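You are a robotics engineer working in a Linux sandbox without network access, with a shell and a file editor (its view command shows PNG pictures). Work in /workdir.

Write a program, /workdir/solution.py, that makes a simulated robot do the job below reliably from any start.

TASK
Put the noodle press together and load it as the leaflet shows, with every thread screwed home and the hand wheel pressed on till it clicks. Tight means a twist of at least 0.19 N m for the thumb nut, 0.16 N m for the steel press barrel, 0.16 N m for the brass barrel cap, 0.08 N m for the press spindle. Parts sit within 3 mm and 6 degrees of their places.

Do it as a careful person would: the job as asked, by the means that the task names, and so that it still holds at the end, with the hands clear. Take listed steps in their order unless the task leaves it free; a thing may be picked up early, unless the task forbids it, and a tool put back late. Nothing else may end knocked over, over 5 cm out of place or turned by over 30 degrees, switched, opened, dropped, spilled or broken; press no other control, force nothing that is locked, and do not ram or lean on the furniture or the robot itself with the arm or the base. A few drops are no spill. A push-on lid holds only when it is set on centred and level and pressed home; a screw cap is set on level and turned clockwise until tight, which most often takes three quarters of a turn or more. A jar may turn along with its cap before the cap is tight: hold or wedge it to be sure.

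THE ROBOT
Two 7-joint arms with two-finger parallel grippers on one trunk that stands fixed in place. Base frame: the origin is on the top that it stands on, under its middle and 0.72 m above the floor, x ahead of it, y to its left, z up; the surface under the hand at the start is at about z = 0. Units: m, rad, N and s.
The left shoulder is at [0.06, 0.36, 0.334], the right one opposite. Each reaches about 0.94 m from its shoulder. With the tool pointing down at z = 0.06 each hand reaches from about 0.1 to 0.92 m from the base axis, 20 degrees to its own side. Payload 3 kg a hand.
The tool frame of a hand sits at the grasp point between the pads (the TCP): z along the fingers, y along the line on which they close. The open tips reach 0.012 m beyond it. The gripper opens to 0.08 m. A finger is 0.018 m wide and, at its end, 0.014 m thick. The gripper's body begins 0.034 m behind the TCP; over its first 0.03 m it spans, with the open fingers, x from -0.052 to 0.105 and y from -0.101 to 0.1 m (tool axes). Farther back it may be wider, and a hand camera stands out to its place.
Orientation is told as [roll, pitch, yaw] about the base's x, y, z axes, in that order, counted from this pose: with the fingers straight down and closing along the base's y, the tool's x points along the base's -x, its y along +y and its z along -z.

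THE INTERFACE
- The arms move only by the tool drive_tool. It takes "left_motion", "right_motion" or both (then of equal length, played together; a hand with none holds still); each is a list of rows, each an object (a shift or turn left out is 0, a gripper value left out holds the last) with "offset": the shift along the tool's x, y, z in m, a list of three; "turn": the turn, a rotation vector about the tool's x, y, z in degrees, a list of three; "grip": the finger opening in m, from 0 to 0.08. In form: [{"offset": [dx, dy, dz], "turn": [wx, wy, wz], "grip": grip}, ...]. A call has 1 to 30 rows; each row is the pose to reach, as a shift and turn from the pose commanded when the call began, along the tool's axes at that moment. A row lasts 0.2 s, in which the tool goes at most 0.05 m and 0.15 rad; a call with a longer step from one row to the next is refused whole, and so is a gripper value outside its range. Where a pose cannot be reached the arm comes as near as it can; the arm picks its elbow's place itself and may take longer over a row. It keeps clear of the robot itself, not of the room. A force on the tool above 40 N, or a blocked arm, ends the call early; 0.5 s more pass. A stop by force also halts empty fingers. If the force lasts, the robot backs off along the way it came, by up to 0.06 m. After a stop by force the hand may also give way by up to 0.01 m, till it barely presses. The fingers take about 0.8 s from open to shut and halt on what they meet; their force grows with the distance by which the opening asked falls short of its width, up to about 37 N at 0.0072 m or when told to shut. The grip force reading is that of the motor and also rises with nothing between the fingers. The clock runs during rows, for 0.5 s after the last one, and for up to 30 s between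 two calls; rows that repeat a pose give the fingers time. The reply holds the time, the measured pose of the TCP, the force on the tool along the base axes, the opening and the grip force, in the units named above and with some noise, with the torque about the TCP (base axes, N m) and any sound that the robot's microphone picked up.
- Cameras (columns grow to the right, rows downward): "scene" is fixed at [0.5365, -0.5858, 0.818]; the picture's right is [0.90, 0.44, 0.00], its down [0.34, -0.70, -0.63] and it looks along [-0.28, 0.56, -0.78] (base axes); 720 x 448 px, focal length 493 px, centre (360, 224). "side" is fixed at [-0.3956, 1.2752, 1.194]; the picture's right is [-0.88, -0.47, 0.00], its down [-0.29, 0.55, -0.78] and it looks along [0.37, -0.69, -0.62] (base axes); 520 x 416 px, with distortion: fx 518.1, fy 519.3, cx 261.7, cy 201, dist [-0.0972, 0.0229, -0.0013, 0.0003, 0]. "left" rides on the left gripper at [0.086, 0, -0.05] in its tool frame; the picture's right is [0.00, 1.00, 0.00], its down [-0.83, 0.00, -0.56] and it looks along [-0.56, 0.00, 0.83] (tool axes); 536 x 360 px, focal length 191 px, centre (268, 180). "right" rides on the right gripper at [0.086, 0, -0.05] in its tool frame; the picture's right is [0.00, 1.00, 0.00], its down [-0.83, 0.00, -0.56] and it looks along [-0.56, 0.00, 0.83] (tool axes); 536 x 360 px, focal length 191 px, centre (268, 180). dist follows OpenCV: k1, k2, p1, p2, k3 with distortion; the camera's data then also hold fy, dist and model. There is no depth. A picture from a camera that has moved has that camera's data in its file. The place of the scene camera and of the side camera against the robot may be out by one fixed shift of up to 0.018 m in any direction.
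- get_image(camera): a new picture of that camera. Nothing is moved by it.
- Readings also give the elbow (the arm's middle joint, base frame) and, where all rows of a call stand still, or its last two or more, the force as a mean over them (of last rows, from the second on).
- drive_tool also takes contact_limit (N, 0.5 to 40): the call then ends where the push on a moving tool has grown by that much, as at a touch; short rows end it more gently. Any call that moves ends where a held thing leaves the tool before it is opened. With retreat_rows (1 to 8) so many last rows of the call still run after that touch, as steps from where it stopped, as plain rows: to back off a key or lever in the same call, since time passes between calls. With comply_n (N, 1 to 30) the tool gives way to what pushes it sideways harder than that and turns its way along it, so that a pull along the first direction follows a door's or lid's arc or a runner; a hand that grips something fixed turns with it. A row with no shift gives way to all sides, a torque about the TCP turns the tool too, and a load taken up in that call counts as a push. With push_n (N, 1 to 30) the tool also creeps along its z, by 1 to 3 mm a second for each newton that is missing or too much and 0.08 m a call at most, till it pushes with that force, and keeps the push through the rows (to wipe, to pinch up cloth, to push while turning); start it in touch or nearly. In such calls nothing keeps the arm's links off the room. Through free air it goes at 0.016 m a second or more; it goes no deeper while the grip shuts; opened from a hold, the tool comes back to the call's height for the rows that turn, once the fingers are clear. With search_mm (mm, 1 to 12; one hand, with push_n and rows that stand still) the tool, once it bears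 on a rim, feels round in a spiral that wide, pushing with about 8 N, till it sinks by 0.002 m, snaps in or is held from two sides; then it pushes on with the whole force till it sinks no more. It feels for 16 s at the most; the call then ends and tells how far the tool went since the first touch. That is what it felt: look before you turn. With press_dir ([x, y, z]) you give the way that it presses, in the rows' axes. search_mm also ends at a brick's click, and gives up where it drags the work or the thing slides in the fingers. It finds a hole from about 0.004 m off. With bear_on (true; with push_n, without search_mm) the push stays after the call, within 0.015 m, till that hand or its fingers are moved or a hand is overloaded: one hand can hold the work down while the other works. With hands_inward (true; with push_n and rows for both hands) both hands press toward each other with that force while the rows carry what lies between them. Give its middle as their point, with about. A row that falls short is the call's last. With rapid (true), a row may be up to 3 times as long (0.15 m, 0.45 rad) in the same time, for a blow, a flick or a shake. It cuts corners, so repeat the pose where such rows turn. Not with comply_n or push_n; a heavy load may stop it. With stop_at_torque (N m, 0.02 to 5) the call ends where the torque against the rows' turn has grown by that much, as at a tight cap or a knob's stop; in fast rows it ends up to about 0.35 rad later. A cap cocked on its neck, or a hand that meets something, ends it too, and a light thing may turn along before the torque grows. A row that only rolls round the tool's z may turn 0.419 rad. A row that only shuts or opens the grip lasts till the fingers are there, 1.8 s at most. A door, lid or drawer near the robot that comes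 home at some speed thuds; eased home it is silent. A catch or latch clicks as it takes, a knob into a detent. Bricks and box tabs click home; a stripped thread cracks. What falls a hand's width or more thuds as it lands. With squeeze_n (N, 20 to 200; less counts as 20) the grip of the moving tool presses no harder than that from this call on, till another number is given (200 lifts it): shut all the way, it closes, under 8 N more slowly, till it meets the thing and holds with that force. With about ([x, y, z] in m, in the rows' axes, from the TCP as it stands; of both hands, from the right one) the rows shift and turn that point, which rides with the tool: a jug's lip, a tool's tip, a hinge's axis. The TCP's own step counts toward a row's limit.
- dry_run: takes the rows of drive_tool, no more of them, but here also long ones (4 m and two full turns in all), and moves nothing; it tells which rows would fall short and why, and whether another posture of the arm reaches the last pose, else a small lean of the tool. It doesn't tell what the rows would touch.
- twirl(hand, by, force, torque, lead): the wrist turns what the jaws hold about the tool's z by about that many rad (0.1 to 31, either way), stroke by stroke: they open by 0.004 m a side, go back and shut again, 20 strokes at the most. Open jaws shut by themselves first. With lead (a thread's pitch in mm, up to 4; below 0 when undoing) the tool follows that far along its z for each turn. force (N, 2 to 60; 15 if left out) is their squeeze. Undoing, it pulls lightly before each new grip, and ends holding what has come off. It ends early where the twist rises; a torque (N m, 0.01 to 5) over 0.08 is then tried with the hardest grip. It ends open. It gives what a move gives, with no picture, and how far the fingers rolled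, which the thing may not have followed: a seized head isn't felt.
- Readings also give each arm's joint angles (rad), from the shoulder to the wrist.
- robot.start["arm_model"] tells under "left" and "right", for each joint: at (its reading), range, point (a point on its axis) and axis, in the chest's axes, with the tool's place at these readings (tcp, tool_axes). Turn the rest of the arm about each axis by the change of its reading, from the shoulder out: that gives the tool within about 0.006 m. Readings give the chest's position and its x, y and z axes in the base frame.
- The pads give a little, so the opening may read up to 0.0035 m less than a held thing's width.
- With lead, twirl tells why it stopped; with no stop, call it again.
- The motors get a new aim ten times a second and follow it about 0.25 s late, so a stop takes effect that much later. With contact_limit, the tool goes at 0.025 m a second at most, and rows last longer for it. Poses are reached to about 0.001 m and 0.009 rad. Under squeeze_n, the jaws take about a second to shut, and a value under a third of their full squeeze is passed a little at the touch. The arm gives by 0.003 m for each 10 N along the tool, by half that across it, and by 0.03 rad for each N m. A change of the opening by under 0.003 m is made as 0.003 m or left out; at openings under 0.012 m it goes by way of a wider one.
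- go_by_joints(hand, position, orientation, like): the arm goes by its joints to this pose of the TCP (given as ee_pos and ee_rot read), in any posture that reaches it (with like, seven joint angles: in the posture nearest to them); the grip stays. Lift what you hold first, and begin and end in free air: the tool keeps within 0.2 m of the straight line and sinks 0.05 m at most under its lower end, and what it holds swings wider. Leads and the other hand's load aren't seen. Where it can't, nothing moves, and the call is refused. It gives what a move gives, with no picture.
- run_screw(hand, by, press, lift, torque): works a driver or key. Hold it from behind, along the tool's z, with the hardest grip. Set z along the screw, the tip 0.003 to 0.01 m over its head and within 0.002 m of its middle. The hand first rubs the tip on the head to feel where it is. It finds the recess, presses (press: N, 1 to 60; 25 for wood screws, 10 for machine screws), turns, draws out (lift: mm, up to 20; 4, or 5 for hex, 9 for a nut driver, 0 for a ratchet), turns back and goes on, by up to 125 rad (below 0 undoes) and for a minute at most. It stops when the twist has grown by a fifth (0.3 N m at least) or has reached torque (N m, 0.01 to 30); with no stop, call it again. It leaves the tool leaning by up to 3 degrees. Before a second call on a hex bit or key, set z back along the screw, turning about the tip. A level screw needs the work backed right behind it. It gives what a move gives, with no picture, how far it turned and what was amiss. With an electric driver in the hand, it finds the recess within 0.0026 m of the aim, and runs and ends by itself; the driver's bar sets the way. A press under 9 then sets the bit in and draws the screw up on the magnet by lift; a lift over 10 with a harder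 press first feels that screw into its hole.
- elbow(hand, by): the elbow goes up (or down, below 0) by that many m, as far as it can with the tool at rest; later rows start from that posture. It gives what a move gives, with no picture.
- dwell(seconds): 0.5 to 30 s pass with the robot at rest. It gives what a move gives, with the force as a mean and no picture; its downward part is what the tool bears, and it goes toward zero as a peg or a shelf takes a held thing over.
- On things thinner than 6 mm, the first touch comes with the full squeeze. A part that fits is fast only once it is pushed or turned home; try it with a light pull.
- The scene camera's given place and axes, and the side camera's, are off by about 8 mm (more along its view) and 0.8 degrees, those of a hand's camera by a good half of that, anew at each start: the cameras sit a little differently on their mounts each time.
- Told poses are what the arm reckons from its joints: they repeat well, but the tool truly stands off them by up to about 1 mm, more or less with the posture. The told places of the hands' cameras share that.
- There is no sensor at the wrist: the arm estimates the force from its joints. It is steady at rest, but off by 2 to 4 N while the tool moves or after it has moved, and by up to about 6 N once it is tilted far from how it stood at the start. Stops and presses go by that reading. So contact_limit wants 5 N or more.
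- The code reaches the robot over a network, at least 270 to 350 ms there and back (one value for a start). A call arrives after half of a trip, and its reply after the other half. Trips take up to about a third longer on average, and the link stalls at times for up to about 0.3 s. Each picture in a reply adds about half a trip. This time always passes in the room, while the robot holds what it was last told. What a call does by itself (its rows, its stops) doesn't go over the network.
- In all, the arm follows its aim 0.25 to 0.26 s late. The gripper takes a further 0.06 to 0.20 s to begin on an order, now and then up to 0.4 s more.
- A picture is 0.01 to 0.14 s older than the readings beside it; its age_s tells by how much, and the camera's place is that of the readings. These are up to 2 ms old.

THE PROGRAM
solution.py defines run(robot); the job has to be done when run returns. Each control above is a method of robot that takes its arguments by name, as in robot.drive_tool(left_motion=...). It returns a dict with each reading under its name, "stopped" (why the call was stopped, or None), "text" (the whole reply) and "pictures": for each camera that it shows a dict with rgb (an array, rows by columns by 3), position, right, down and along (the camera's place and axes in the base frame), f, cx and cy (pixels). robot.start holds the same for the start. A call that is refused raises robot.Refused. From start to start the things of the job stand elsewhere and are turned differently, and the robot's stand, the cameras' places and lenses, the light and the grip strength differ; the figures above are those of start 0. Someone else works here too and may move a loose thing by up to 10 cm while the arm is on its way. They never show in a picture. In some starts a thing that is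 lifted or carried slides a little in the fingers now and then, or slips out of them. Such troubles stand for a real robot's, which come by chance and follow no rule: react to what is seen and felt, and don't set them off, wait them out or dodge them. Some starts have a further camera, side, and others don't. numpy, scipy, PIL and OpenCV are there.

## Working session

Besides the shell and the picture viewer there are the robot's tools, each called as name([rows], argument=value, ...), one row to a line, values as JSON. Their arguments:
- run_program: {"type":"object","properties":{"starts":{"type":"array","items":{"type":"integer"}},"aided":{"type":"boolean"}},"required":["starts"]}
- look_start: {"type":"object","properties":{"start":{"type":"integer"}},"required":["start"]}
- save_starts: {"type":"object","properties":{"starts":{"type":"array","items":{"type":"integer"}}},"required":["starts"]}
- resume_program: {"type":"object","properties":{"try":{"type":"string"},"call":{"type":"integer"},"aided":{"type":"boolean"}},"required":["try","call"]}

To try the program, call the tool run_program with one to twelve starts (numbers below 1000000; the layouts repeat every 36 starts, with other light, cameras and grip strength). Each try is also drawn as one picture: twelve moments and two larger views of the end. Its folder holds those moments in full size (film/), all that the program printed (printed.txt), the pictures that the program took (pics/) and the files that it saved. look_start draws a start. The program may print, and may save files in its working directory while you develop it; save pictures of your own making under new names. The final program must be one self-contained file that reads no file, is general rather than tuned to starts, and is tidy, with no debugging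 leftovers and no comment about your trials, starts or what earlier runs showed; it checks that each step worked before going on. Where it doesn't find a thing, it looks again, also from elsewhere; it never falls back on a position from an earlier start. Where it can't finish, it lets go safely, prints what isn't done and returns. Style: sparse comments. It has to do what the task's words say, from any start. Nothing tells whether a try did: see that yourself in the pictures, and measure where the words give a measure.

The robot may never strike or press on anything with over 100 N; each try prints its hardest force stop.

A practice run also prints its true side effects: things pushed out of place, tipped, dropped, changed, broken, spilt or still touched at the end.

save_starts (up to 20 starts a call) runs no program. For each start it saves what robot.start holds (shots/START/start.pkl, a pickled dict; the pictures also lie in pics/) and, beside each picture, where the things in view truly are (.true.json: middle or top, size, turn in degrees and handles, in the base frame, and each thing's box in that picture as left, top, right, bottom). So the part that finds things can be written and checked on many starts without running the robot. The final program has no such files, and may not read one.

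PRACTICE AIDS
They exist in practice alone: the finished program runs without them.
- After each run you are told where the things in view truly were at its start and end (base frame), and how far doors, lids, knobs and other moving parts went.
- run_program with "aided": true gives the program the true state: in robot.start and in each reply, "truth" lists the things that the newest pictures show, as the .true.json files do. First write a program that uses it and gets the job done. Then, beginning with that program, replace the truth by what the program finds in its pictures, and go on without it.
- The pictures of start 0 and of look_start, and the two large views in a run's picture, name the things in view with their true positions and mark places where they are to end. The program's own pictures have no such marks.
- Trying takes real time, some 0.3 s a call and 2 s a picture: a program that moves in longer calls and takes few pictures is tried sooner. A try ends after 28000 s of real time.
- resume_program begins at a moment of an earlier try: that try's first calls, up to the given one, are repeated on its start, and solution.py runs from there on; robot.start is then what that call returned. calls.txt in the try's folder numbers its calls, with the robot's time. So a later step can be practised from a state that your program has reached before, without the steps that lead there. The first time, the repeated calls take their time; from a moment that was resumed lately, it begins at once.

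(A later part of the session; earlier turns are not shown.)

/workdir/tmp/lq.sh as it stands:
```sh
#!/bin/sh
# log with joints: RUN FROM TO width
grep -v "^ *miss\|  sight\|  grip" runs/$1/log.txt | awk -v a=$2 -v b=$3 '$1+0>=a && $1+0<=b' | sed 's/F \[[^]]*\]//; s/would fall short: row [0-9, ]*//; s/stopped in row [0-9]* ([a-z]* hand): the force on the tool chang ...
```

```bash
cd /workdir && for x in "42 226 230" "42 349 352" "42 834 842" "42 1170 1178" "70 287 294" "70 464 470" "67 126 132" "67 558 564" "67 598 604" "47 125 131" "43 300 335"; do set -- $x; echo "-- $x"; tmp/lq.sh 027_start$1 $2 $3 175; done
```

```text
-- 42 226 230
 226  456.7    travel r [ 356.1 -697.8  293.8] [-0. -0. -3.]  open 80.0 0N q[ 0.  -0.4 -0.8  2.4 -0.3  1.  -0.5]  
 228  461.4    travel l [218.5  90.3  94. ] [ -18.   -1. -102.]  open 79.8 0N q[ 0.4 -0.   0.5  2.8  0.4  0.6 -1.2]  
 228  466.8 drive fell short: nearest row 19 of 23 [ 1.1  1.4 -4.8] 4 mrad t: 466.8 left_ee_pos: [0.2185, 0.0903, 0.094] left_ee_rot: [-0.316, -0.016, -1.787] left_wrist_force
 229  466.8    travel l [253.4  98.2 108.3] [-18.  -1. -96.]  open 79.8 0N q[ 0.4 -0.1  0.5  2.8  0.4  0.6 -1.2]  
 229  468.1 !!! catch dish: the left arm was held up on its way
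 229  468.1 TAKE dish p[ 79.4 109.9   0. ] yaw 0.0 tilt 0.0 TRUE c[ 79. 108.  11.] foot 0 yaw -89.0 tilt 0 {}
-- 42 349 352
 349  642.6    take r [384.7   0.2  43.8] [ 0. -0. 30.]  open 62.1 0N q{'contact_limit': 9} CONTACT
 350  644.3    take r [384.6  -0.5  43.5] [ 0. -0. 30.]  open 61.9 0N q{'contact_limit': 9} CONTACT
 351  645.7    take r [384.7  -0.7  83. ] [ 0. -0. 30.]  open 62.1 0N q
 351  646.8 !!! bridge: the fingers met something on their way down
 351  646.8 TAKE bridge p[385.2  -0.7   0.7] yaw 89.5 tilt 0.0 TRUE c[386.   0.  10.] foot 0 yaw -91.0 tilt 0 {}
-- 42 834 842
 834 1874.5 refit 1.09 barrel p[264.9  -1.4  86.4] yaw 59.5 tilt 0.2 TRUE c[265.  -1. 118.] foot 86 yaw 67.0 tilt 0 
 834 1874.5 refit 0.90 piston p[264.7  -1.6 125.9] yaw 29.5 tilt 0.6 TRUE c[265.  -1. 137.] foot 126 yaw -109.0 tilt 0 
 834 1874.5 === BUILD ('cap', 0) cpu 178
 834 1874.5 TAKE cap p[ -14.7 -186.9    0. ] yaw 0.0 tilt 0.0 TRUE c[ -15. -185.   13.] foot 0 yaw 95.0 tilt 0 {}
 836 1874.5    travel r [ 379.  -670.5  291.6] [-0. -0. -1.]  open 80.0 0N q[-0.5 -0.3 -0.2  2.5 -0.1  0.9 -0.7]  
 837 1880.1    travel r [ 356.3 -696.5  293.8] [-0. -0. -3.]  open 80.0 0N q[-0.6 -0.3 -0.3  2.5 -0.1  0.9 -0.7]  
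 838 1881.3   dry left hand (row 23: the arm would meet the other arm; short by 0.011 m and 0.035 rad; another posture of the arm reaches the last pose)
 839 1881.3   dry left hand (row 24: the arm would meet the other arm; short by 0.042 m and 0.105 rad; another posture of the arm reaches the last pose)
 840 1881.3 !!! barrel cap: the left arm found no way
 840 1881.3 TAKE cap p[ -14.7 -186.9    0. ] yaw 0.0 tilt 0.0 TRUE c[ -15. -185.   13.] foot 0 yaw 95.0 tilt 0 {}
 842 1881.3    travel r [ 122.4 -124.5  170.7] [10. 30. 50.]  open 80.0 0N q[ 0.5 -0.4  0.7  2.9  0.6  1.2 -0.1]  
-- 42 1170 1178
1170 2689.5    roll r [263.9  -1.2 259.9] [ -0.   0. 105.]  open 80.0 0N q
1171 2693.2 refit 1.01 cap p[265.3  -1.4 139.7] yaw -15.5 tilt 0.5 TRUE c[265.  -1. 153.] foot 140 yaw 80.0 tilt 0 
1171 2693.2 refit 0.87 wheel p[265.2  -1.3 198.9] yaw -45.5 tilt 0.6 TRUE c[265.  -1. 207.] foot 199 yaw -71.0 tilt 0 
1173 2693.2    travel r [ 379.1 -671.2  288.4] [ 1. -1.  2.]  open 80.0 0N q[-0.6 -0.3 -0.2  2.5 -0.   0.9 -0.8]  
1173 2698.6 drive fell short: nearest row 19 of 21 [-3.5 -1.8 -4.5] 15 mrad t: 2698.6 left_ee_pos: [0.3578, 0.6964, 0.2941] left_ee_rot: [0.005, -0.004, 0.046] left_wrist_forc
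1174 2698.6    travel r [ 406.7 -638.9  290.7] [-0.  0.  7.]  open 80.0 0N q[-0.5 -0.3 -0.1  2.5 -0.   0.9 -0.8]  
1174 2700.1 !!! the right arm was held up on its way
1176 2700.1    travel r [ 406.8 -639.1  371.4] [-0.  0.  7.]  open 80.0 0N q[-0.5 -0.3 -0.1  2.3 -0.1  1.1 -0.8]  
1177 2701.8    travel r [ 355.9 -697.2  373.8] [ 0.  0. -3.]  open 80.0 0N q[-0.6 -0.3 -0.2  2.3 -0.1  1.2 -0.7]  
1178 2703.0    travel r [ 356.1 -697.7  294.6] [ 0.  0. -3.]  open 80.0 0N q[-0.6 -0.3 -0.2  2.4 -0.1  1.  -0.7]  
1178 2704.3 !!! the press is built and loaded
-- 70 287 294
 288  443.6    roll l [312.3  83.2  64.1] [  0.   0. -60.]  open 79.9 0N q
 289  446.9 refit 1.28 nut p[311.4  82.2  -0.6] yaw 0.0 tilt 0.0 TRUE c[312.  84.   8.] foot 0 yaw 40.0 tilt 0 
 291  448.3    take l [312.   82.9  39.1] [ -0.  -0. -60.]  open 36.6 0N q
 292  449.3    take l [312.3  82.9  38. ] [  0.  -1. -60.]  open 36.6 0N q{'contact_limit': 9} CONTACT
 293  450.7    take l [311.8  82.7  77.3] [  0.   0. -60.]  open 36.6 0N q
 293  451.8 !!! thumb nut: the fingers met something on their way down
 293  451.8 TAKE nut p[311.4  82.2  -0.6] yaw 0.0 tilt 0.0 TRUE c[312.  84.   8.] foot 0 yaw 40.0 tilt 0 {}
-- 70 464 470
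 464 1096.9    travel r [ 505.1 -469.   249.9] [-0.  0. 60.]  open 79.9 0N q[-0.8 -0.2  0.6  2.5  0.1  0.8 -1.4]  
 465 1103.2    travel r [ 354.6 -697.7  294.6] [ 0. -0. -3.]  open 79.9 0N q[-1.2 -0.3  0.3  2.4  0.1  0.9 -0.9]  
 467 1106.0    travel l [500.6  17.8 187.2] [-0.  4. 34.]  open 37.0 0N q[ 0.3  0.2  0.4  2.2 -0.   0.8  1.3]  
 467 1111.4 drive fell short: nearest row 19 of 28 [-2.5 -2.6  4.1] 4 mrad t: 1111.4 left_ee_pos: [0.5006, 0.0178, 0.1872] left_ee_rot: [-0.005, 0.075, 0.6] left_wrist_force: 
 468 1111.4    travel l [522.3  56.  189.1] [-1.  4. 33.]  open 37.0 0N q[ 0.2  0.2  0.3  2.2 -0.   0.8  1.1]  
 468 1112.8 !!! die: the left arm was held up on its way
 468 1112.8 TAKE die p[ 282.6 -189.3    0. ] yaw 0.0 tilt 0.0 TRUE c[ 284. -187.    4.] foot 0 yaw -89.0 tilt 0 {}
 470 1112.8    travel l [522.5  56.3 269.1] [-1.  4. 33.]  open 37.0 0N q[0.2 0.1 0.3 2.1 0.  1.  1.1]  
-- 67 126 132
 126  207.5 tuned left [-4.4  0.7 -3.1  4.9 -5.9 -2.7] base p[ 314.6 -301.     0. ] yaw 90.2 tilt 0.0
 126  207.5 === BUILD ('dish', 0) cpu 43
 126  207.5 TAKE dish p[ 209.9 -148.4    0. ] yaw 0.0 tilt 0.0 TRUE c[ 211. -147.   11.] foot 0 yaw 144.0 tilt 0 {}
 128  207.5    travel l [310.6 -27.2 328.1] [   1.   -0. -109.]  open 80.0 0N q[ 0.1 -0.4  0.8  2.4  0.3  1.1 -1.2]  
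 129  213.3    travel l [417.2 653.1 333.7] [ 0.  0. -7.]  open 80.0 0N q[-0.8 -0.3  0.1  2.3  0.   1.  -0.8]  
 129  218.2 drive fell short: nearest row 19 of 22 [-2.3  0.3  6.3] 6 mrad t: 218.2 left_ee_pos: [0.4172, 0.6531, 0.3337] left_ee_rot: [0.006, 0.003, -0.126] left_wrist_force:
 130  218.2    travel l [442.9 621.3 327.3] [  1.   0. -12.]  open 80.0 0N q[-0.8 -0.2  0.2  2.4  0.   1.  -0.8]  
 130  219.7 !!! catch dish: the left arm was held up on its way
 130  219.7 TAKE dish p[ 209.9 -148.4    0. ] yaw 0.0 tilt 0.0 TRUE c[ 211. -147.   11.] foot 0 yaw 144.0 tilt 0 {}
 132  219.7    travel l [442.4 621.5 407.8] [  1.  -0. -12.]  open 80.0 0N q[-0.7 -0.3  0.1  2.2  0.   1.2 -0.8]  
-- 67 558 564
 558 1187.7 refit 1.02 bridge p[ 314.4 -301.8   74.5] yaw 90.7 tilt 0.3 TRUE c[ 315. -301.   84.] foot 74 yaw 91.0 tilt 0 
 558 1187.7 refit 1.01 die p[ 314.2 -302.5   84.4] yaw 30.7 tilt 0.4 TRUE c[ 315. -301.   88.] foot 84 yaw -164.0 tilt 0 
 558 1187.7 === BUILD ('ring', 0) cpu 65
 558 1187.7 TAKE ring p[  79.2 -498.2    0. ] yaw 0.0 tilt 0.0 TRUE c[  80. -499.    4.] foot 0 yaw -96.0 tilt 0 {}
 560 1187.7    travel l [309.9 -26.5 325.9] [   0.   -1. -108.]  open 80.0 0N q[ 1.2 -0.3 -0.2  2.4 -0.   1.  -0.9]  
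 561 1194.3    travel l [418.2 652.6 332.8] [ 1. -0. -7.]  open 80.0 0N q[ 0.2 -0.4 -0.9  2.3 -0.3  1.1 -0.5]  
 561 1199.9 drive fell short: nearest row 19 of 22 [-1.3 -0.2  5.4] 9 mrad t: 1199.9 left_ee_pos: [0.4182, 0.6526, 0.3328] left_ee_rot: [0.011, -0.002, -0.122] left_wrist_forc
 562 1199.9    travel l [442.2 622.4 328.1] [  0.  -0. -12.]  open 80.0 0N q[ 0.3 -0.4 -0.8  2.3 -0.3  1.1 -0.6]  
 562 1201.9 !!! seal ring: the left arm was held up on its way
 562 1201.9 TAKE ring p[  79.2 -498.2    0. ] yaw 0.0 tilt 0.0 TRUE c[  80. -499.    4.] foot 0 yaw -96.0 tilt 0 {}
 564 1201.9    travel l [442.5 622.  408. ] [  0.  -0. -12.]  open 80.0 0N q[ 0.3 -0.4 -0.8  2.2 -0.3  1.3 -0.5]  
-- 67 598 604
 598 1259.2    roll r [272.  -91.8  66.3] [ -0.  48. 119.]  open 79.6 0N q
 599 1262.8 refit 1.10 ring p[ 300.5 -102.7   -0.2] yaw -150.0 tilt 0.0 TRUE c[ 302. -103.    4.] foot 0 yaw 108.0 tilt 0 
 599 1262.8 TAKE ring p[ 300.5 -102.7   -0.2] yaw -150.0 tilt 0.0 TRUE c[ 302. -103.    4.] foot 0 yaw 108.0 tilt 0 {}
 601 1262.8    travel r [ 406.  -642.2  269.1] [0. 5. 7.]  open 79.6 0N q[-0.  -0.2 -0.6  2.4 -0.2  1.  -0.6]  
 601 1269.3 drive fell short: nearest row 19 of 22 [ 5.5  1.4 -0.8] 10 mrad t: 1269.3 left_ee_pos: [0.3583, 0.6984, 0.2939] left_ee_rot: [0.003, 0.003, 0.053] left_wrist_force
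 602 1269.3    travel r [ 418.  -613.2  257. ] [ 1.  7. 12.]  open 79.6 0N q[ 0.  -0.2 -0.6  2.5 -0.2  1.  -0.6]  
 602 1271.3 !!! seal ring: the right arm was held up on its way
 602 1271.3 TAKE ring p[ 300.5 -102.7   -0.2] yaw -150.0 tilt 0.0 TRUE c[ 302. -103.    4.] foot 0 yaw 108.0 tilt 0 {}
 604 1271.3    travel r [ 417.9 -613.8  337. ] [ 1.  7. 12.]  open 79.6 0N q[-0.  -0.3 -0.5  2.3 -0.3  1.2 -0.6]  
-- 47 125 131
 125  205.8    roll l [313.6  50.1  74.8] [  0.   0. -90.]  open 80.1 0N q
 126  209.4 tuned left [ 4.4 -0.5 -7.9 -5.8 -1.3 -4.9] base p[315.9  50.4   0. ] yaw 89.8 tilt 0.0
 126  209.4 === BUILD ('dish', 0) cpu 45
 126  209.4 TAKE dish p[222.5 305.6   0. ] yaw 0.0 tilt 0.0 TRUE c[221. 304.  11.] foot 0 yaw 2.0 tilt 0 {}
 128  209.4    travel l [360.5 697.4 293.1] [-0.  0.  2.]  open 80.1 0N q[-0.5 -0.3 -0.4  2.4 -0.1  0.9 -0.7]  
 128  217.6 drive fell short: nearest row 19 of 20 [ 5.4 -0.3 -1.5] 9 mrad t: 217.6 left_ee_pos: [0.3605, 0.6974, 0.2931] left_ee_rot: [-0.002, 0.0, 0.042] left_wrist_force: [
 129  217.6    travel l [379.5 675.1 283.9] [-0.  0. -1.]  open 80.1 0N q[-0.4 -0.2 -0.4  2.5 -0.1  0.9 -0.7]  
 129  219.6 !!! catch dish: the left arm was held up on its way
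 129  219.6 TAKE dish p[222.5 305.6   0. ] yaw 0.0 tilt 0.0 TRUE c[221. 304.  11.] foot 0 yaw 2.0 tilt 0 {}
 131  219.6    travel l [379.7 675.1 364.3] [ 0.  0. -1.]  open 80.1 0N q[-0.4 -0.3 -0.3  2.3 -0.1  1.1 -0.7]  
-- 43 300 335
 300  466.6    insert r [317.  101.6 119.8] [-0.  0. 45.]  open 50.6 28N q
 301  467.6    insert r [315.1  98.2 120.2] [ 0.  0. 45.]  open 50.6 28N q
 302  468.8    insert r [314.9  99.8 113.1] [ 0. -0. 45.]  open 50.6 28N q{'contact_limit': 6} CONTACT
 303  470.8    insert r [314.4  99.  120. ] [-0. -0. 45.]  open 50.6 28N q
 304  471.9    insert r [316.3 101.5 119.1] [ 0.  0. 45.]  open 50.6 28N q
 305  473.1    insert r [316.2 102.2 116.3] [ 0.  0. 45.]  open 50.6 28N q{'contact_limit': 6} CONTACT
 306  474.7    insert r [316.  102.1 119.6] [-0.  0. 45.]  open 50.6 28N q
 307  475.7    insert r [316.   98.7 120.2] [ 0.  0. 45.]  open 50.6 29N q
 308  476.9    insert r [316.5  99.1 113.2] [ 0. -0. 45.]  open 50.6 29N q{'contact_limit': 6} CONTACT
 309  478.9    insert r [316.4  98.5 120.2] [ 0.  0. 45.]  open 50.6 28N q
 310  479.9    insert r [313.7 101.1 119. ] [ 0.  0. 45.]  open 50.6 28N q
 311  481.1    insert r [313.8 100.8 113.8] [ 0.  0. 45.]  open 50.6 28N q{'contact_limit': 6} CONTACT
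 312  483.1    insert r [313.9 100.6 119.3] [ 0.  0. 45.]  open 50.6 28N q
 313  484.1    insert r [318.  100.1 120.1] [ 0.  0. 45.]  open 50.6 28N q
 314  485.3    insert r [317.5 100.  113.5] [ 0. -0. 45.]  open 50.6 28N q{'contact_limit': 6} CONTACT
 315  487.4    insert r [317.4  99.6 119.8] [ 0. -0. 45.]  open 50.6 29N q
 316  488.4    insert r [318.1 101.8 119.2] [-0.  1. 45.]  open 50.6 28N q
 317  489.6    insert r [318.5 102.4 116.5] [ 0.  1. 45.]  open 50.6 28N q{'contact_limit': 6} CONTACT
 318  491.2    insert r [318.2 102.5 120. ] [-0.  0. 45.]  open 50.6 28N q
 319  492.2    insert r [313.8  99.2 119.9] [ 0. -0. 45.]  open 50.6 28N q
 320  493.4    insert r [314.4  98.7 113. ] [ 0. -0. 45.]  open 50.6 28N q{'contact_limit': 6} CONTACT
 321  495.5    insert r [313.7  97.9 119.5] [-0.  0. 45.]  open 50.6 28N q
 322  496.5    insert r [313.4  98.2 149.8] [-0.  0. 45.]  open 50.6 28N q
 322  497.5 !!! bridge: it would not go in
 322  497.5 DELIVER right
 324  497.5    travel r [313.1  98.1 174.4] [-0.  0. 45.]  open 50.6 28N q[ 1.   0.2  0.1  2.3 -0.   0.7  0.3]  
 325  501.4    travel r [141.7 119.5  88.4] [ 0.  0. 15.]  open 50.6 28N q[ 1.3  0.3  0.1  2.4 -0.1  0.4  1.2]  
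 326  503.5    travel r [141.2 121.4  64. ] [-0. -0. 15.]  open 50.6 28N q[ 1.3  0.4  0.1  2.4 -0.1  0.4  1.2]  
 328  505.8 feel 0.30 moved [ 0.1  0.1 -0. ] [-0.   0.   0.2] bridge p[140.6 119.9  40.3] yaw -120.2 tilt 0.3 TRUE c[142. 120.  47.] foot 21 yaw -123.0 tilt 12 view 58
 329  505.8    deliver r [140.5 120.7  31. ] [ 0.  0. 15.]  open 50.6 28N q
 330  507.9    deliver r [141.  119.5  26.8] [ 0.  0. 15.]  open 50.6 28N q{'contact_limit': 6} CONTACT
 332  510.9    inspect r [141.  119.3  56.6] [ 0.  0. 15.]  open 61.4 0N q
 333  512.1    inspect r [140.6 119.6  82. ] [ 0.  0. 15.]  open 79.6 0N q
```

```bash
cd /workdir && wc -l dev/*.py && cat dev/kin.py dev/motion.py
```

```text
   203 dev/bench.py
   197 dev/find.py
   135 dev/harness.py
   465 dev/job.py
    85 dev/kin.py
   299 dev/motion.py
    38 dev/shapes.py
   340 dev/vision.py
    43 dev/x1.py
    32 dev/x10.py
    50 dev/x2.py
   120 dev/x3.py
    12 dev/x3run.py
    21 dev/x4run.py
   131 dev/x5.py
    37 dev/x5run.py
    29 dev/x6run.py
    15 dev/x7run.py
    28 dev/x8.py
    32 dev/x9.py
  2312 total
from collections import namedtuple
from contextlib import suppress
from itertools import combinations, islice, product

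import cv2
import numpy as np
from scipy.spatial.transform import Rotation

UP = np.array([0.0, 0.0, 1.0])
DOWN = np.diag([-1.0, 1.0, -1.0])
MIRROR = np.diag([1.0, -1.0, 1.0])
UPPER, FORE, CRANK, WRIST, HAND = 0.316, 0.384, 0.0825, 0.088, 0.207
PLAY = 0.011
POLE = np.linspace([-0.015, 0.0, 0.06], [-0.17, 0.0, 0.86], 20)
FOOT = np.array([[0, 0, -0.29, 0.078], [0, 0, -0.21, 0.066], [0, 0, -0.14, 0.06], [0, 0, -0.07, 0.06],
                 *([x, y, -0.315, 0.055] for x in (-0.04, -0.1) for y in (-0.042, 0.042))])
PARKED = np.array([-0.85, -0.25, 0, 2.45, 0, 0.94, -0.8])
RESTS = np.array([[-0.25, 0, 2.36, 0, 1.03], [-0.25, 0, 2.0, 0, 1.39]])


def turn(axis, angle):
    """Rotation matrices about x (0), y (1) or z (2) for an array of angles."""
    angle = np.asarray(angle, float)
    out = np.zeros(angle.shape + (3, 3))
    i, j = (axis + 1) % 3, (axis + 2) % 3
    out[..., axis, axis] = 1
    out[..., i, i] = out[..., j, j] = np.cos(angle)
    out[..., j, i] = np.sin(angle)
    out[..., i, j] = -np.sin(angle)
    return out


class Chain:
    def __init__(self, side, start):
        model = start['arm_model'][side]
        self.flip = MIRROR if side == 'left' else np.eye(3)
        self.shoulder = np.array(start['chest position']) + model['point'][0]
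        self.low, self.high = np.array(model['range']).T

    def frames(self, q):
        q = np.atleast_2d(q)
        upper = turn(2, q[:, 0]) @ turn(1, q[:, 1]) @ turn(2, q[:, 2])
        elbow = upper @ [CRANK, 0, UPPER]
        fore = upper @ turn(1, q[:, 3])
        wrist = elbow + fore @ [-CRANK, 0, FORE]
        roll = fore @ turn(2, q[:, 4])
        head = roll @ turn(1, q[:, 5])
        tool = head @ turn(2, q[:, 6])
        tcp = wrist + head @ [-WRIST, 0, HAND]
        return upper, elbow, fore, wrist, roll, head, tool, tcp

    def postures(self, p, R, q7):
        """The upper arm's axes and the last four joints that give a pose, for those values of the last that can."""
        head = R @ turn(2, -q7)
        wrist = p - head @ [-WRIST, 0, HAND]
        a, b = np.hypot(UPPER, CRANK), np.hypot(FORE, CRANK)
        bend = ((wrist ** 2).sum(1) - a * a - b * b) / (2 * a * b)
        q4 = np.arctan2(CRANK, UPPER) + np.arctan2(CRANK, FORE) + np.arccos(np.clip(bend, -1, 1))
        v = turn(1, -q4) @ [CRANK, 0, UPPER] + [-CRANK, 0, FORE]
        seen = np.einsum('nji,nj->ni', head, wrist)
        sine = -seen[:, 1] / v[:, 0]
        ok = (abs(bend) < 1) & (abs(sine) < 1)
        head, q4, q7, v, seen, sine = (x[ok] for x in (head, q4, q7, v, seen, sine))
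        q5 = np.arcsin(sine)
        q6 = wrap(np.arctan2(v[:, 0] * np.cos(q5), v[:, 2]) - np.arctan2(seen[:, 0], seen[:, 2]) - 1.3) + 1.3
        return head @ turn(1, -q6) @ turn(2, -q5) @ turn(1, -q4), np.stack([q4, q5, q6, q7], 1)

    def solve(self, p, R):
        """Postures within the joint ranges that give a pose, among them those with the elbow's plane upright."""
        p, R = self.flip @ (p - self.shoulder), self.flip @ R @ self.flip
        u, last = self.postures(p, R, np.arange(self.low[6], self.high[6], 0.05))
        tip, q7 = u[:, 2, 1], last[:, 3]
        i = np.flatnonzero((tip[:-1] * tip[1:] < 0) & (np.diff(q7) < 0.06))
        u, last = (np.concatenate(x) for x in zip((u, last), self.postures(p, R, q7[i] + 0.05 * tip[i] / (tip[i] - tip[i + 1]))))
        out = np.concatenate([np.c_[np.arctan2(s * u[:, 1, 2], s * u[:, 0, 2]), s * np.arccos(np.clip(u[:, 2, 2], -1, 1)),
                                    np.arctan2(s * u[:, 2, 1], -s * u[:, 2, 0]), last] for s in (1, -1)])
        return out[((out > self.low) & (out < self.high)).all(1)]


def wrap(angle):
    return (angle + np.pi) % (2 * np.pi) - np.pi


def down(yaw):
    return turn(2, yaw) @ DOWN


def unit(v):
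    return np.asarray(v, float) / np.linalg.norm(v)


def lean(direction, angle):
    """The rotation that tips the vertical toward a level direction."""
    return Rotation.from_rotvec(angle * unit(np.cross(UP, direction))).as_matrix()


def angle_between(A, B):
    return np.arccos(np.clip(((A * B).sum((-1, -2)) - 1) / 2, -1, 1))


def block(*planes):
    """A convex block as ten planes (normal, distance)."""
    return np.resize(np.array(planes, float), (10, 4))


def prism(points, yaw=0.0, *cuts):
    """An upright eight-sided block round some points."""
    a = yaw + np.arange(8) * np.pi / 4
    normals = np.vstack([np.c_[np.cos(a), np.sin(a), 0 * a], UP])
    return block(*np.c_[normals, (np.asarray(points) @ normals.T).max(0)], *cuts)


def clearance(blocks, centres, radii):
    """The least gap between convex blocks and each set of balls, up to 0.06."""
    gap, blocks = np.full(centres.shape[:-2], 0.06), np.reshape(blocks, (-1, 10, 4))
    low, high = centres.reshape(-1, 3).min(0), centres.reshape(-1, 3).max(0)
    least = (blocks[..., :3] @ (high + low) - abs(blocks[..., :3]) @ (high - low)) / 2 - blocks[..., 3]
    for planes in blocks[least.max(1) < 0.06 + np.max(radii)]:
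        distance = (centres @ planes[:, :3].T - planes[:, 3]).max(-1) - radii
        gap = np.minimum(gap, distance.min(-1))
    return gap


def ball_gap(centres, radii, others, other_radii):
    apart = np.linalg.norm(centres[..., :, None, :] - others[..., None, :, :], axis=-1)
    return (apart - radii[:, None] - other_radii).min((-1, -2))


def hand_balls(opening):
    """Balls (x, y, z, radius) that cover the hand, in the tool's axes."""
    balls = [(x, y, -0.048, 0.014) for x in (-0.008, 0.008) for y in np.linspace(-0.088, 0.088, 11)]
    balls += [(0, y, -0.072, 0.032) for y in np.linspace(-0.072, 0.072, 7)]
    balls += [(0, y, -0.125, 0.045) for y in (-0.045, 0, 0.045)] + [(0, 0, -0.17, 0.05)]
    balls += [(0.088, 0, -0.054, 0.024), (0.06, 0, -0.07, 0.016), (-0.032, 0, -0.054, 0.02)]
    for s in (-1, 1):
        balls += [(x, s * (opening / 2 + y), z, r) for x in (-0.004, 0.004)
                  for y, z, r in ((0.007, 0.005, 0.007), (0.008, -0.005, 0.008), (0.014, -0.022, 0.012))]
    return np.array(balls)


def hand_gap(p, R, blocks, balls):
    return clearance(blocks, p[..., None, :] + balls[:, :3] @ R.swapaxes(-1, -2), balls[:, 3])


def picture_axes(picture):
    return Rotation.from_matrix(np.stack([picture[k] for k in ('right', 'down', 'along')], 1)).as_matrix()


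def mounting(shots):
    """From (picture, p, R): the camera's place and axes on the tool, and the shift and skew of the pose readings."""
    axes, places = np.array([picture_axes(x[0]) for x in shots]), np.array([x[0]['position'] - x[1] for x in shots])
    R, skew = np.array([x[2] for x in shots]), np.eye(3)
    for _ in range(12):
        mount = Rotation.from_matrix((skew @ R).swapaxes(1, 2) @ axes).mean().as_matrix()
        skew = Rotation.from_matrix(axes @ (R @ mount).swapaxes(1, 2)).mean().as_matrix()
    slopes = np.vstack([np.c_[skew @ x, np.eye(3)] for x in R] + [np.diag([0, 0, 0, 0.1, 0.1, 1])[3:]])
    solved = np.linalg.lstsq(slopes, np.r_[places.ravel(), 0, 0, 0], rcond=None)[0]
    return (solved[:3], mount), solved[3:], skew


def straight(p0, R0, p1, R1, speed=0.22):
    """The poses, one to a row, along a straight line."""
    twist = Rotation.from_matrix(R0.T @ R1).as_rotvec()
    count = int(max(np.linalg.norm(p1 - p0) / (0.2 * speed), np.linalg.norm(twist) / 0.13)) + 1
    return [(p0 + (p1 - p0) * f, R0 @ Rotation.from_rotvec(twist * f).as_matrix()) for f in np.arange(1, count + 1) / count]


class Setback(Exception):
    pass


class Arm(Chain):
    def __init__(self, bot, side):
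        super().__init__(side, bot.robot.start)
        self.bot, self.side = bot, side
        self.outward = 1 if side == 'left' else -1
        self.shift, self.skew, self.mount, self.lens = np.zeros(3), np.eye(3), None, Lens()
        self.held, self.hold, self.load = None, None, np.zeros((0, 4))
        self.failures, self.wary = 0, False

    def reading(self, name):
        return np.array(self.bot.last[f'{self.side}_{name}'])

    p = property(lambda self: self.reading('ee_pos') + self.shift)
    R = property(lambda self: self.skew @ Rotation.from_euler('xyz', self.reading('ee_rot')).as_matrix() @ DOWN)
    q = property(lambda self: self.reading('joint angles'))
    force = property(lambda self: self.reading('wrist_force'))
    opening = property(lambda self: float(self.reading('opening')))
    twin = property(lambda self: next(arm for arm in self.bot.arms if arm is not self))

    def poses(self, Q):
        tool, tcp = self.frames(Q)[6:]
        return tcp @ self.flip + self.shoulder, self.flip @ tool @ self.flip

    def balls(self, Q):
        """Balls that cover the arm: 12 for its foot and upper arm, 5 for its forearm, 4 for its wrist, 6 for its hand."""
        Q = np.atleast_2d(Q)
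        upper, elbow, fore, wrist, roll, head, tool, tcp = self.frames(Q)
        across, bend = 0.07 * turn(2, Q[:, 0])[:, :, 1], elbow - CRANK * fore[:, :, 0]
        crown = wrist - WRIST * head[:, :, 0]
        parts = [(0 * elbow + foot[:3], foot[3]) for foot in FOOT]
        parts += [(across, 0.06), (-across, 0.06), (0.11 * upper[:, :, 2], 0.06), (0.22 * upper[:, :, 2], 0.06)]
        parts += [(elbow, 0.1)] + [(bend + (wrist - bend) * f, 0.062) for f in (0.25, 0.45, 0.65, 0.85)]
        parts += [(wrist, 0.058), (wrist - 0.07 * self.outward * roll[:, :, 1], 0.055),
                  (crown - 0.035 * head[:, :, 2], 0.05), (crown + 0.03 * head[:, :, 2], 0.05)]
        parts += [(tcp + tool @ np.array(at), r) for at, r in (
            ((0, -0.07, -0.07), 0.036), ((0, 0, -0.09), 0.045), ((0, 0.07, -0.07), 0.036),
            ((0.088, 0, -0.054), 0.024), ((0, -0.04, -0.005), 0.018), ((0, 0.04, -0.005), 0.018))]
        centres, radii = zip(*parts)
        return np.stack(centres, 1) @ self.flip + self.shoulder, np.array(radii)

    def gaps(self, Q, blocks, twin_q):
        """The least gap to the robot's own body, and that of the arm's links to the room."""
        centres, radii = self.balls(Q)
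        own = ball_gap(centres[:, 17:], radii[17:], centres[:, :12], radii[:12])
        others, other_radii = self.twin.balls(twin_q)
        others, other_radii = np.vstack([others[0], POLE]), np.r_[other_radii + 0.028, np.full(len(POLE), 0.04)]
        own = np.minimum(own, ball_gap(centres[:, 10:], radii[10:], others, other_radii))
        return own, clearance(blocks, centres[:, 13:21], radii[13:21])

    def strain(self, Q, blocks):
        """A cost for each posture: low in the middle of the joints' ranges and away from everything."""
        margin = np.minimum(Q - self.low, self.high - Q)
        own, room = self.gaps(Q, blocks, PARKED)
        cost = 2 * (np.clip(1 - margin / [0.3, 0.3, 0.3, 0.2, 0.3, 0.3, 0.5], 0, 1) ** 2).sum(1)
        cost += abs(Q[:, 2]) + 0.6 * abs(Q[:, 4]) + 0.5 * np.clip(abs(Q[:, 0]) - 1.8, 0, 9) + 3 * np.clip(0.9 - Q[:, 3], 0, 9)
        cost += 4 * np.clip(1 - own / 0.05, 0, 9) ** 2 + 4 * np.clip(1 - room / 0.04, 0, 9) ** 2
        return np.where((own > 0.005) & (room > 0.005) & (margin.min(1) > 0.02), cost, np.inf)

    def posture(self, poses, blocks):
        """The best posture for the first pose from which the following ones are reached smoothly, and its cost."""
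        later = None
        for p, R in reversed(poses):
            Q = self.solve(p, R)
            Q = Q[(abs(Q[:, 2]) < 1.3) & (abs(Q[:, 4]) < 1.45)]
            cost = self.strain(Q, blocks) if len(Q) else np.zeros(0)
            if later is not None and len(Q):
                step = np.linalg.norm(Q[:, None] - later[0], axis=-1)
                cost = (np.maximum(cost[:, None], later[1]) + np.where(step > 1.2, np.inf, 0.5 * step)).min(1)
            later = Q[cost < np.inf], cost[cost < np.inf]
            if not len(later[0]):
                return None, np.inf
        return later[0][later[1].argmin()], later[1].min()

    def rows(self, poses):
        p0, R0, twist, rows = self.p, self.R, np.zeros(3), []
        for p, R in poses:
            short = Rotation.from_matrix(R0.T @ R).as_rotvec()
            long = short * (1 - 2 * np.pi / max(np.linalg.norm(short), 1e-9))
            twist = min(short, long, key=lambda way: np.linalg.norm(way - twist))
            rows.append({'offset': list(R0.T @ (p - p0)), 'turn': list(np.degrees(twist))})
        return rows

    def reaches(self, poses):
        picked = [poses[i] for i in np.unique(np.linspace(0, len(poses) - 1, 30).round().astype(int))]
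        try:
            return 'every row is in reach' in self.bot.ask('dry_run', **{self.side + '_motion': self.rows(picked)})
        except self.bot.robot.Refused:
            return False

    def play(self, rows, **options):
        stopped = self.bot.call('drive_tool', **{self.side + '_motion': rows}, **options)['stopped']
        if self.held and 'left the tool' in (stopped or ''):
            self.lose()
        return stopped

    def drive(self, poses, grip=None, **options):
        """Plays poses as rows; tells whether the tool got to the last."""
        while poses:
            rows, (p, R), poses = self.rows(poses[:20]), poses[:20][-1], poses[20:]
            if grip is not None:
                rows = [dict(row, grip=float(grip)) for row in rows]
            if self.play(rows, **options) or np.linalg.norm(self.p - p) > 0.005 or angle_between(self.R, R) > 0.02 + 0.03 * (not poses):
                return False
        return True

    def line(self, p=None, R=None, speed=0.22, rest=0, **options):
        poses = straight(self.p, self.R, self.p if p is None else p, self.R if R is None else R, speed)
        return self.drive(poses + poses[-1:] * rest, **options)

    def move(self, *pose, **options):
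        if not self.line(*pose, **options):
            raise Setback(f'the {self.side} hand did not get where it was sent')

    def lower(self, p, R):
        """Goes slowly to a pose; tells whether it got there. A touch counts once it is felt twice at one place."""
        for _ in range(4):
            before = self.p
            if self.line(p, R, speed=0.02, contact_limit=9, rest=1) or np.linalg.norm(self.p - p) < 0.003:
                return True
            if np.linalg.norm(self.p - before) < 0.002:
                break
        return False

    def roll(self, angle):
        count = int(abs(angle) / 0.35) + 1
        if self.play([{'turn': [0, 0, np.degrees(angle) * min(i + 1, count) / count]} for i in range(count + 1)]):
            raise Setback(f'the {self.side} hand could not roll')

    def carry(self, part, *hold):
        """Notes what the hand holds, with its place and axes in the tool's."""
        self.held, self.hold, self.load = part, hold, np.zeros((0, 4))
        if part:
            points = Thing(part.name, *hold).cloud()
            self.load = np.insert(points[::len(points) // 40 + 1], 3, 0.015 if part.name == 'dish' else 0.001, axis=1)

    def lose(self):
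        part = self.held
        part.p, part.sure = (self.p + self.R @ self.hold[0]) * [1, 1, 0], False
        self.carry(None)
        self.grip(self.opening + PLAY)
        raise Setback('it is not in the fingers')

    def grip(self, opening, **options):
        self.play([{'grip': float(np.clip(opening, 0, 0.08))}], **options)

    def swing(self, q0, q1, start):
        """The tool's poses, one to a row, while the joints go evenly from q0 to q1."""
        p, R = self.poses(np.linspace(q0, q1, 200))
        fade = np.linspace(1, 0, 200)[:, None]
        p = p + (start[0] - p[0]) * fade
        R = Rotation.from_rotvec(Rotation.from_matrix(start[1] @ R[0].T).as_rotvec() * fade).as_matrix() @ R
        way = np.cumsum(np.maximum(np.linalg.norm(np.diff(p, axis=0), axis=1) / 0.04, angle_between(R[1:], R[:-1]) / 0.11))
        picked = np.searchsorted(way, np.linspace(0, way[-1], int(way[-1]) + 2)[1:] - 1e-9) + 1
        return [(p[i], R[i]) for i in picked]

    def sweep_gap(self, q0, q1, blocks):
        """The least gap to the room on an even way between two postures; -1 if that comes near the robot itself."""
        Q = np.linspace(q0, q1, int(abs(q1 - q0).max() / 0.05) + 4)
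        own, room = self.gaps(Q, blocks, self.twin.q)
        if own.min() < min(own[0], own[-1], 0.02) - 0.005:
            return -1
        return min(hand_gap(*self.poses(Q), blocks, np.vstack([hand_balls(self.opening), self.load])).min(), room.min())

    def lifted(self, q, p, R):
        """(height, posture) as the tool rises from a pose, as far as it can."""
        out = []
        for height in (0, 0.025, 0.05, 0.08, 0.11, 0.15, 0.2, 0.25):
            Q = self.solve(p + height * UP, R)
            Q = Q[abs(Q - q)[:, 3:].max(1) < 0.8]
            cost = 0.3 * np.linalg.norm(Q - q, axis=1) + self.strain(Q, []) if len(Q) else np.array([np.inf])
            if cost.min() == np.inf:
                break
            q = Q[cost.argmin()]
            out.append((height, q))
        return out or [(0, q)]

    def routes(self, goal, blocks):
        """Ways to a posture, each as legs of poses: rise, swing (by way of a rest posture if need be), sink."""
        p, R = (x[0] for x in self.poses(goal))
        lifts = self.lifted(self.q, self.p, self.R), self.lifted(goal, p, R)
        tight = min([0.004] + [self.sweep_gap(x[-1][1], x[-1][1], blocks) for x in lifts]) - 0.002
        plans = (None, 0.02), (RESTS[0], 0.012), (RESTS[1], 0.012), (None, 0.005), (RESTS[0], tight), (None, tight)
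        for least, (rest, gap) in product((0.08, 0) if self.wary else (0,), plans):
            starts, ends = ([x for x in lift if x[0] >= least] or lift[-1:] for lift in lifts)
            if rest is None:
                pairs = sorted(product(starts, ends), key=lambda pair: pair[0][0] ** 1.3 + pair[1][0] ** 1.3)
                vias, (a, b) = [], next(((a, b) for a, b in pairs if self.sweep_gap(a[1], b[1], blocks) > gap), (None, None))
            else:
                vias = [np.r_[np.clip(x[0], -1.0, 1.0), rest, x[6]] for x in (starts[-1][1], goal)]
                a = next((a for a in starts if self.sweep_gap(a[1], vias[0], blocks) > gap), None)
                b = next((b for b in ends if self.sweep_gap(vias[1], b[1], blocks) > gap), None)
            if a and b and (not vias or self.sweep_gap(*vias, blocks) > gap):
                (rise, q), (sink, end) = a, b
                legs = [straight(self.p, self.R, self.p + rise * UP, self.R)] if rise else []
                for stop in vias + [end]:
                    legs.append(self.swing(q, stop, legs[-1][-1] if legs else (self.p, self.R)))
                    q = stop
                yield legs + [straight(*legs[-1][-1], p, R)] * bool(sink)

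    def travel(self, goal, blocks, then=(), grip=None):
        """Goes to a posture's pose, if the poses that are to follow are in reach as well."""
        for legs in self.routes(goal, blocks):
            if self.reaches(sum(legs, []) + list(then)):
                for leg in legs:
                    way = [(self.p, self.R)] + leg
                    self.wary = not self.drive(leg, grip=grip if leg is legs[-1] else None)
                    if self.wary:
                        here = np.argmin([np.linalg.norm(p - self.p) + 0.2 * angle_between(R, self.R) for p, R in way])
                        self.failures += 1
                        self.line(*way[max(here - 1, 0)], speed=0.1)
                        raise Setback(f'the {self.side} arm was held up on its way')
                return True
        return False
```

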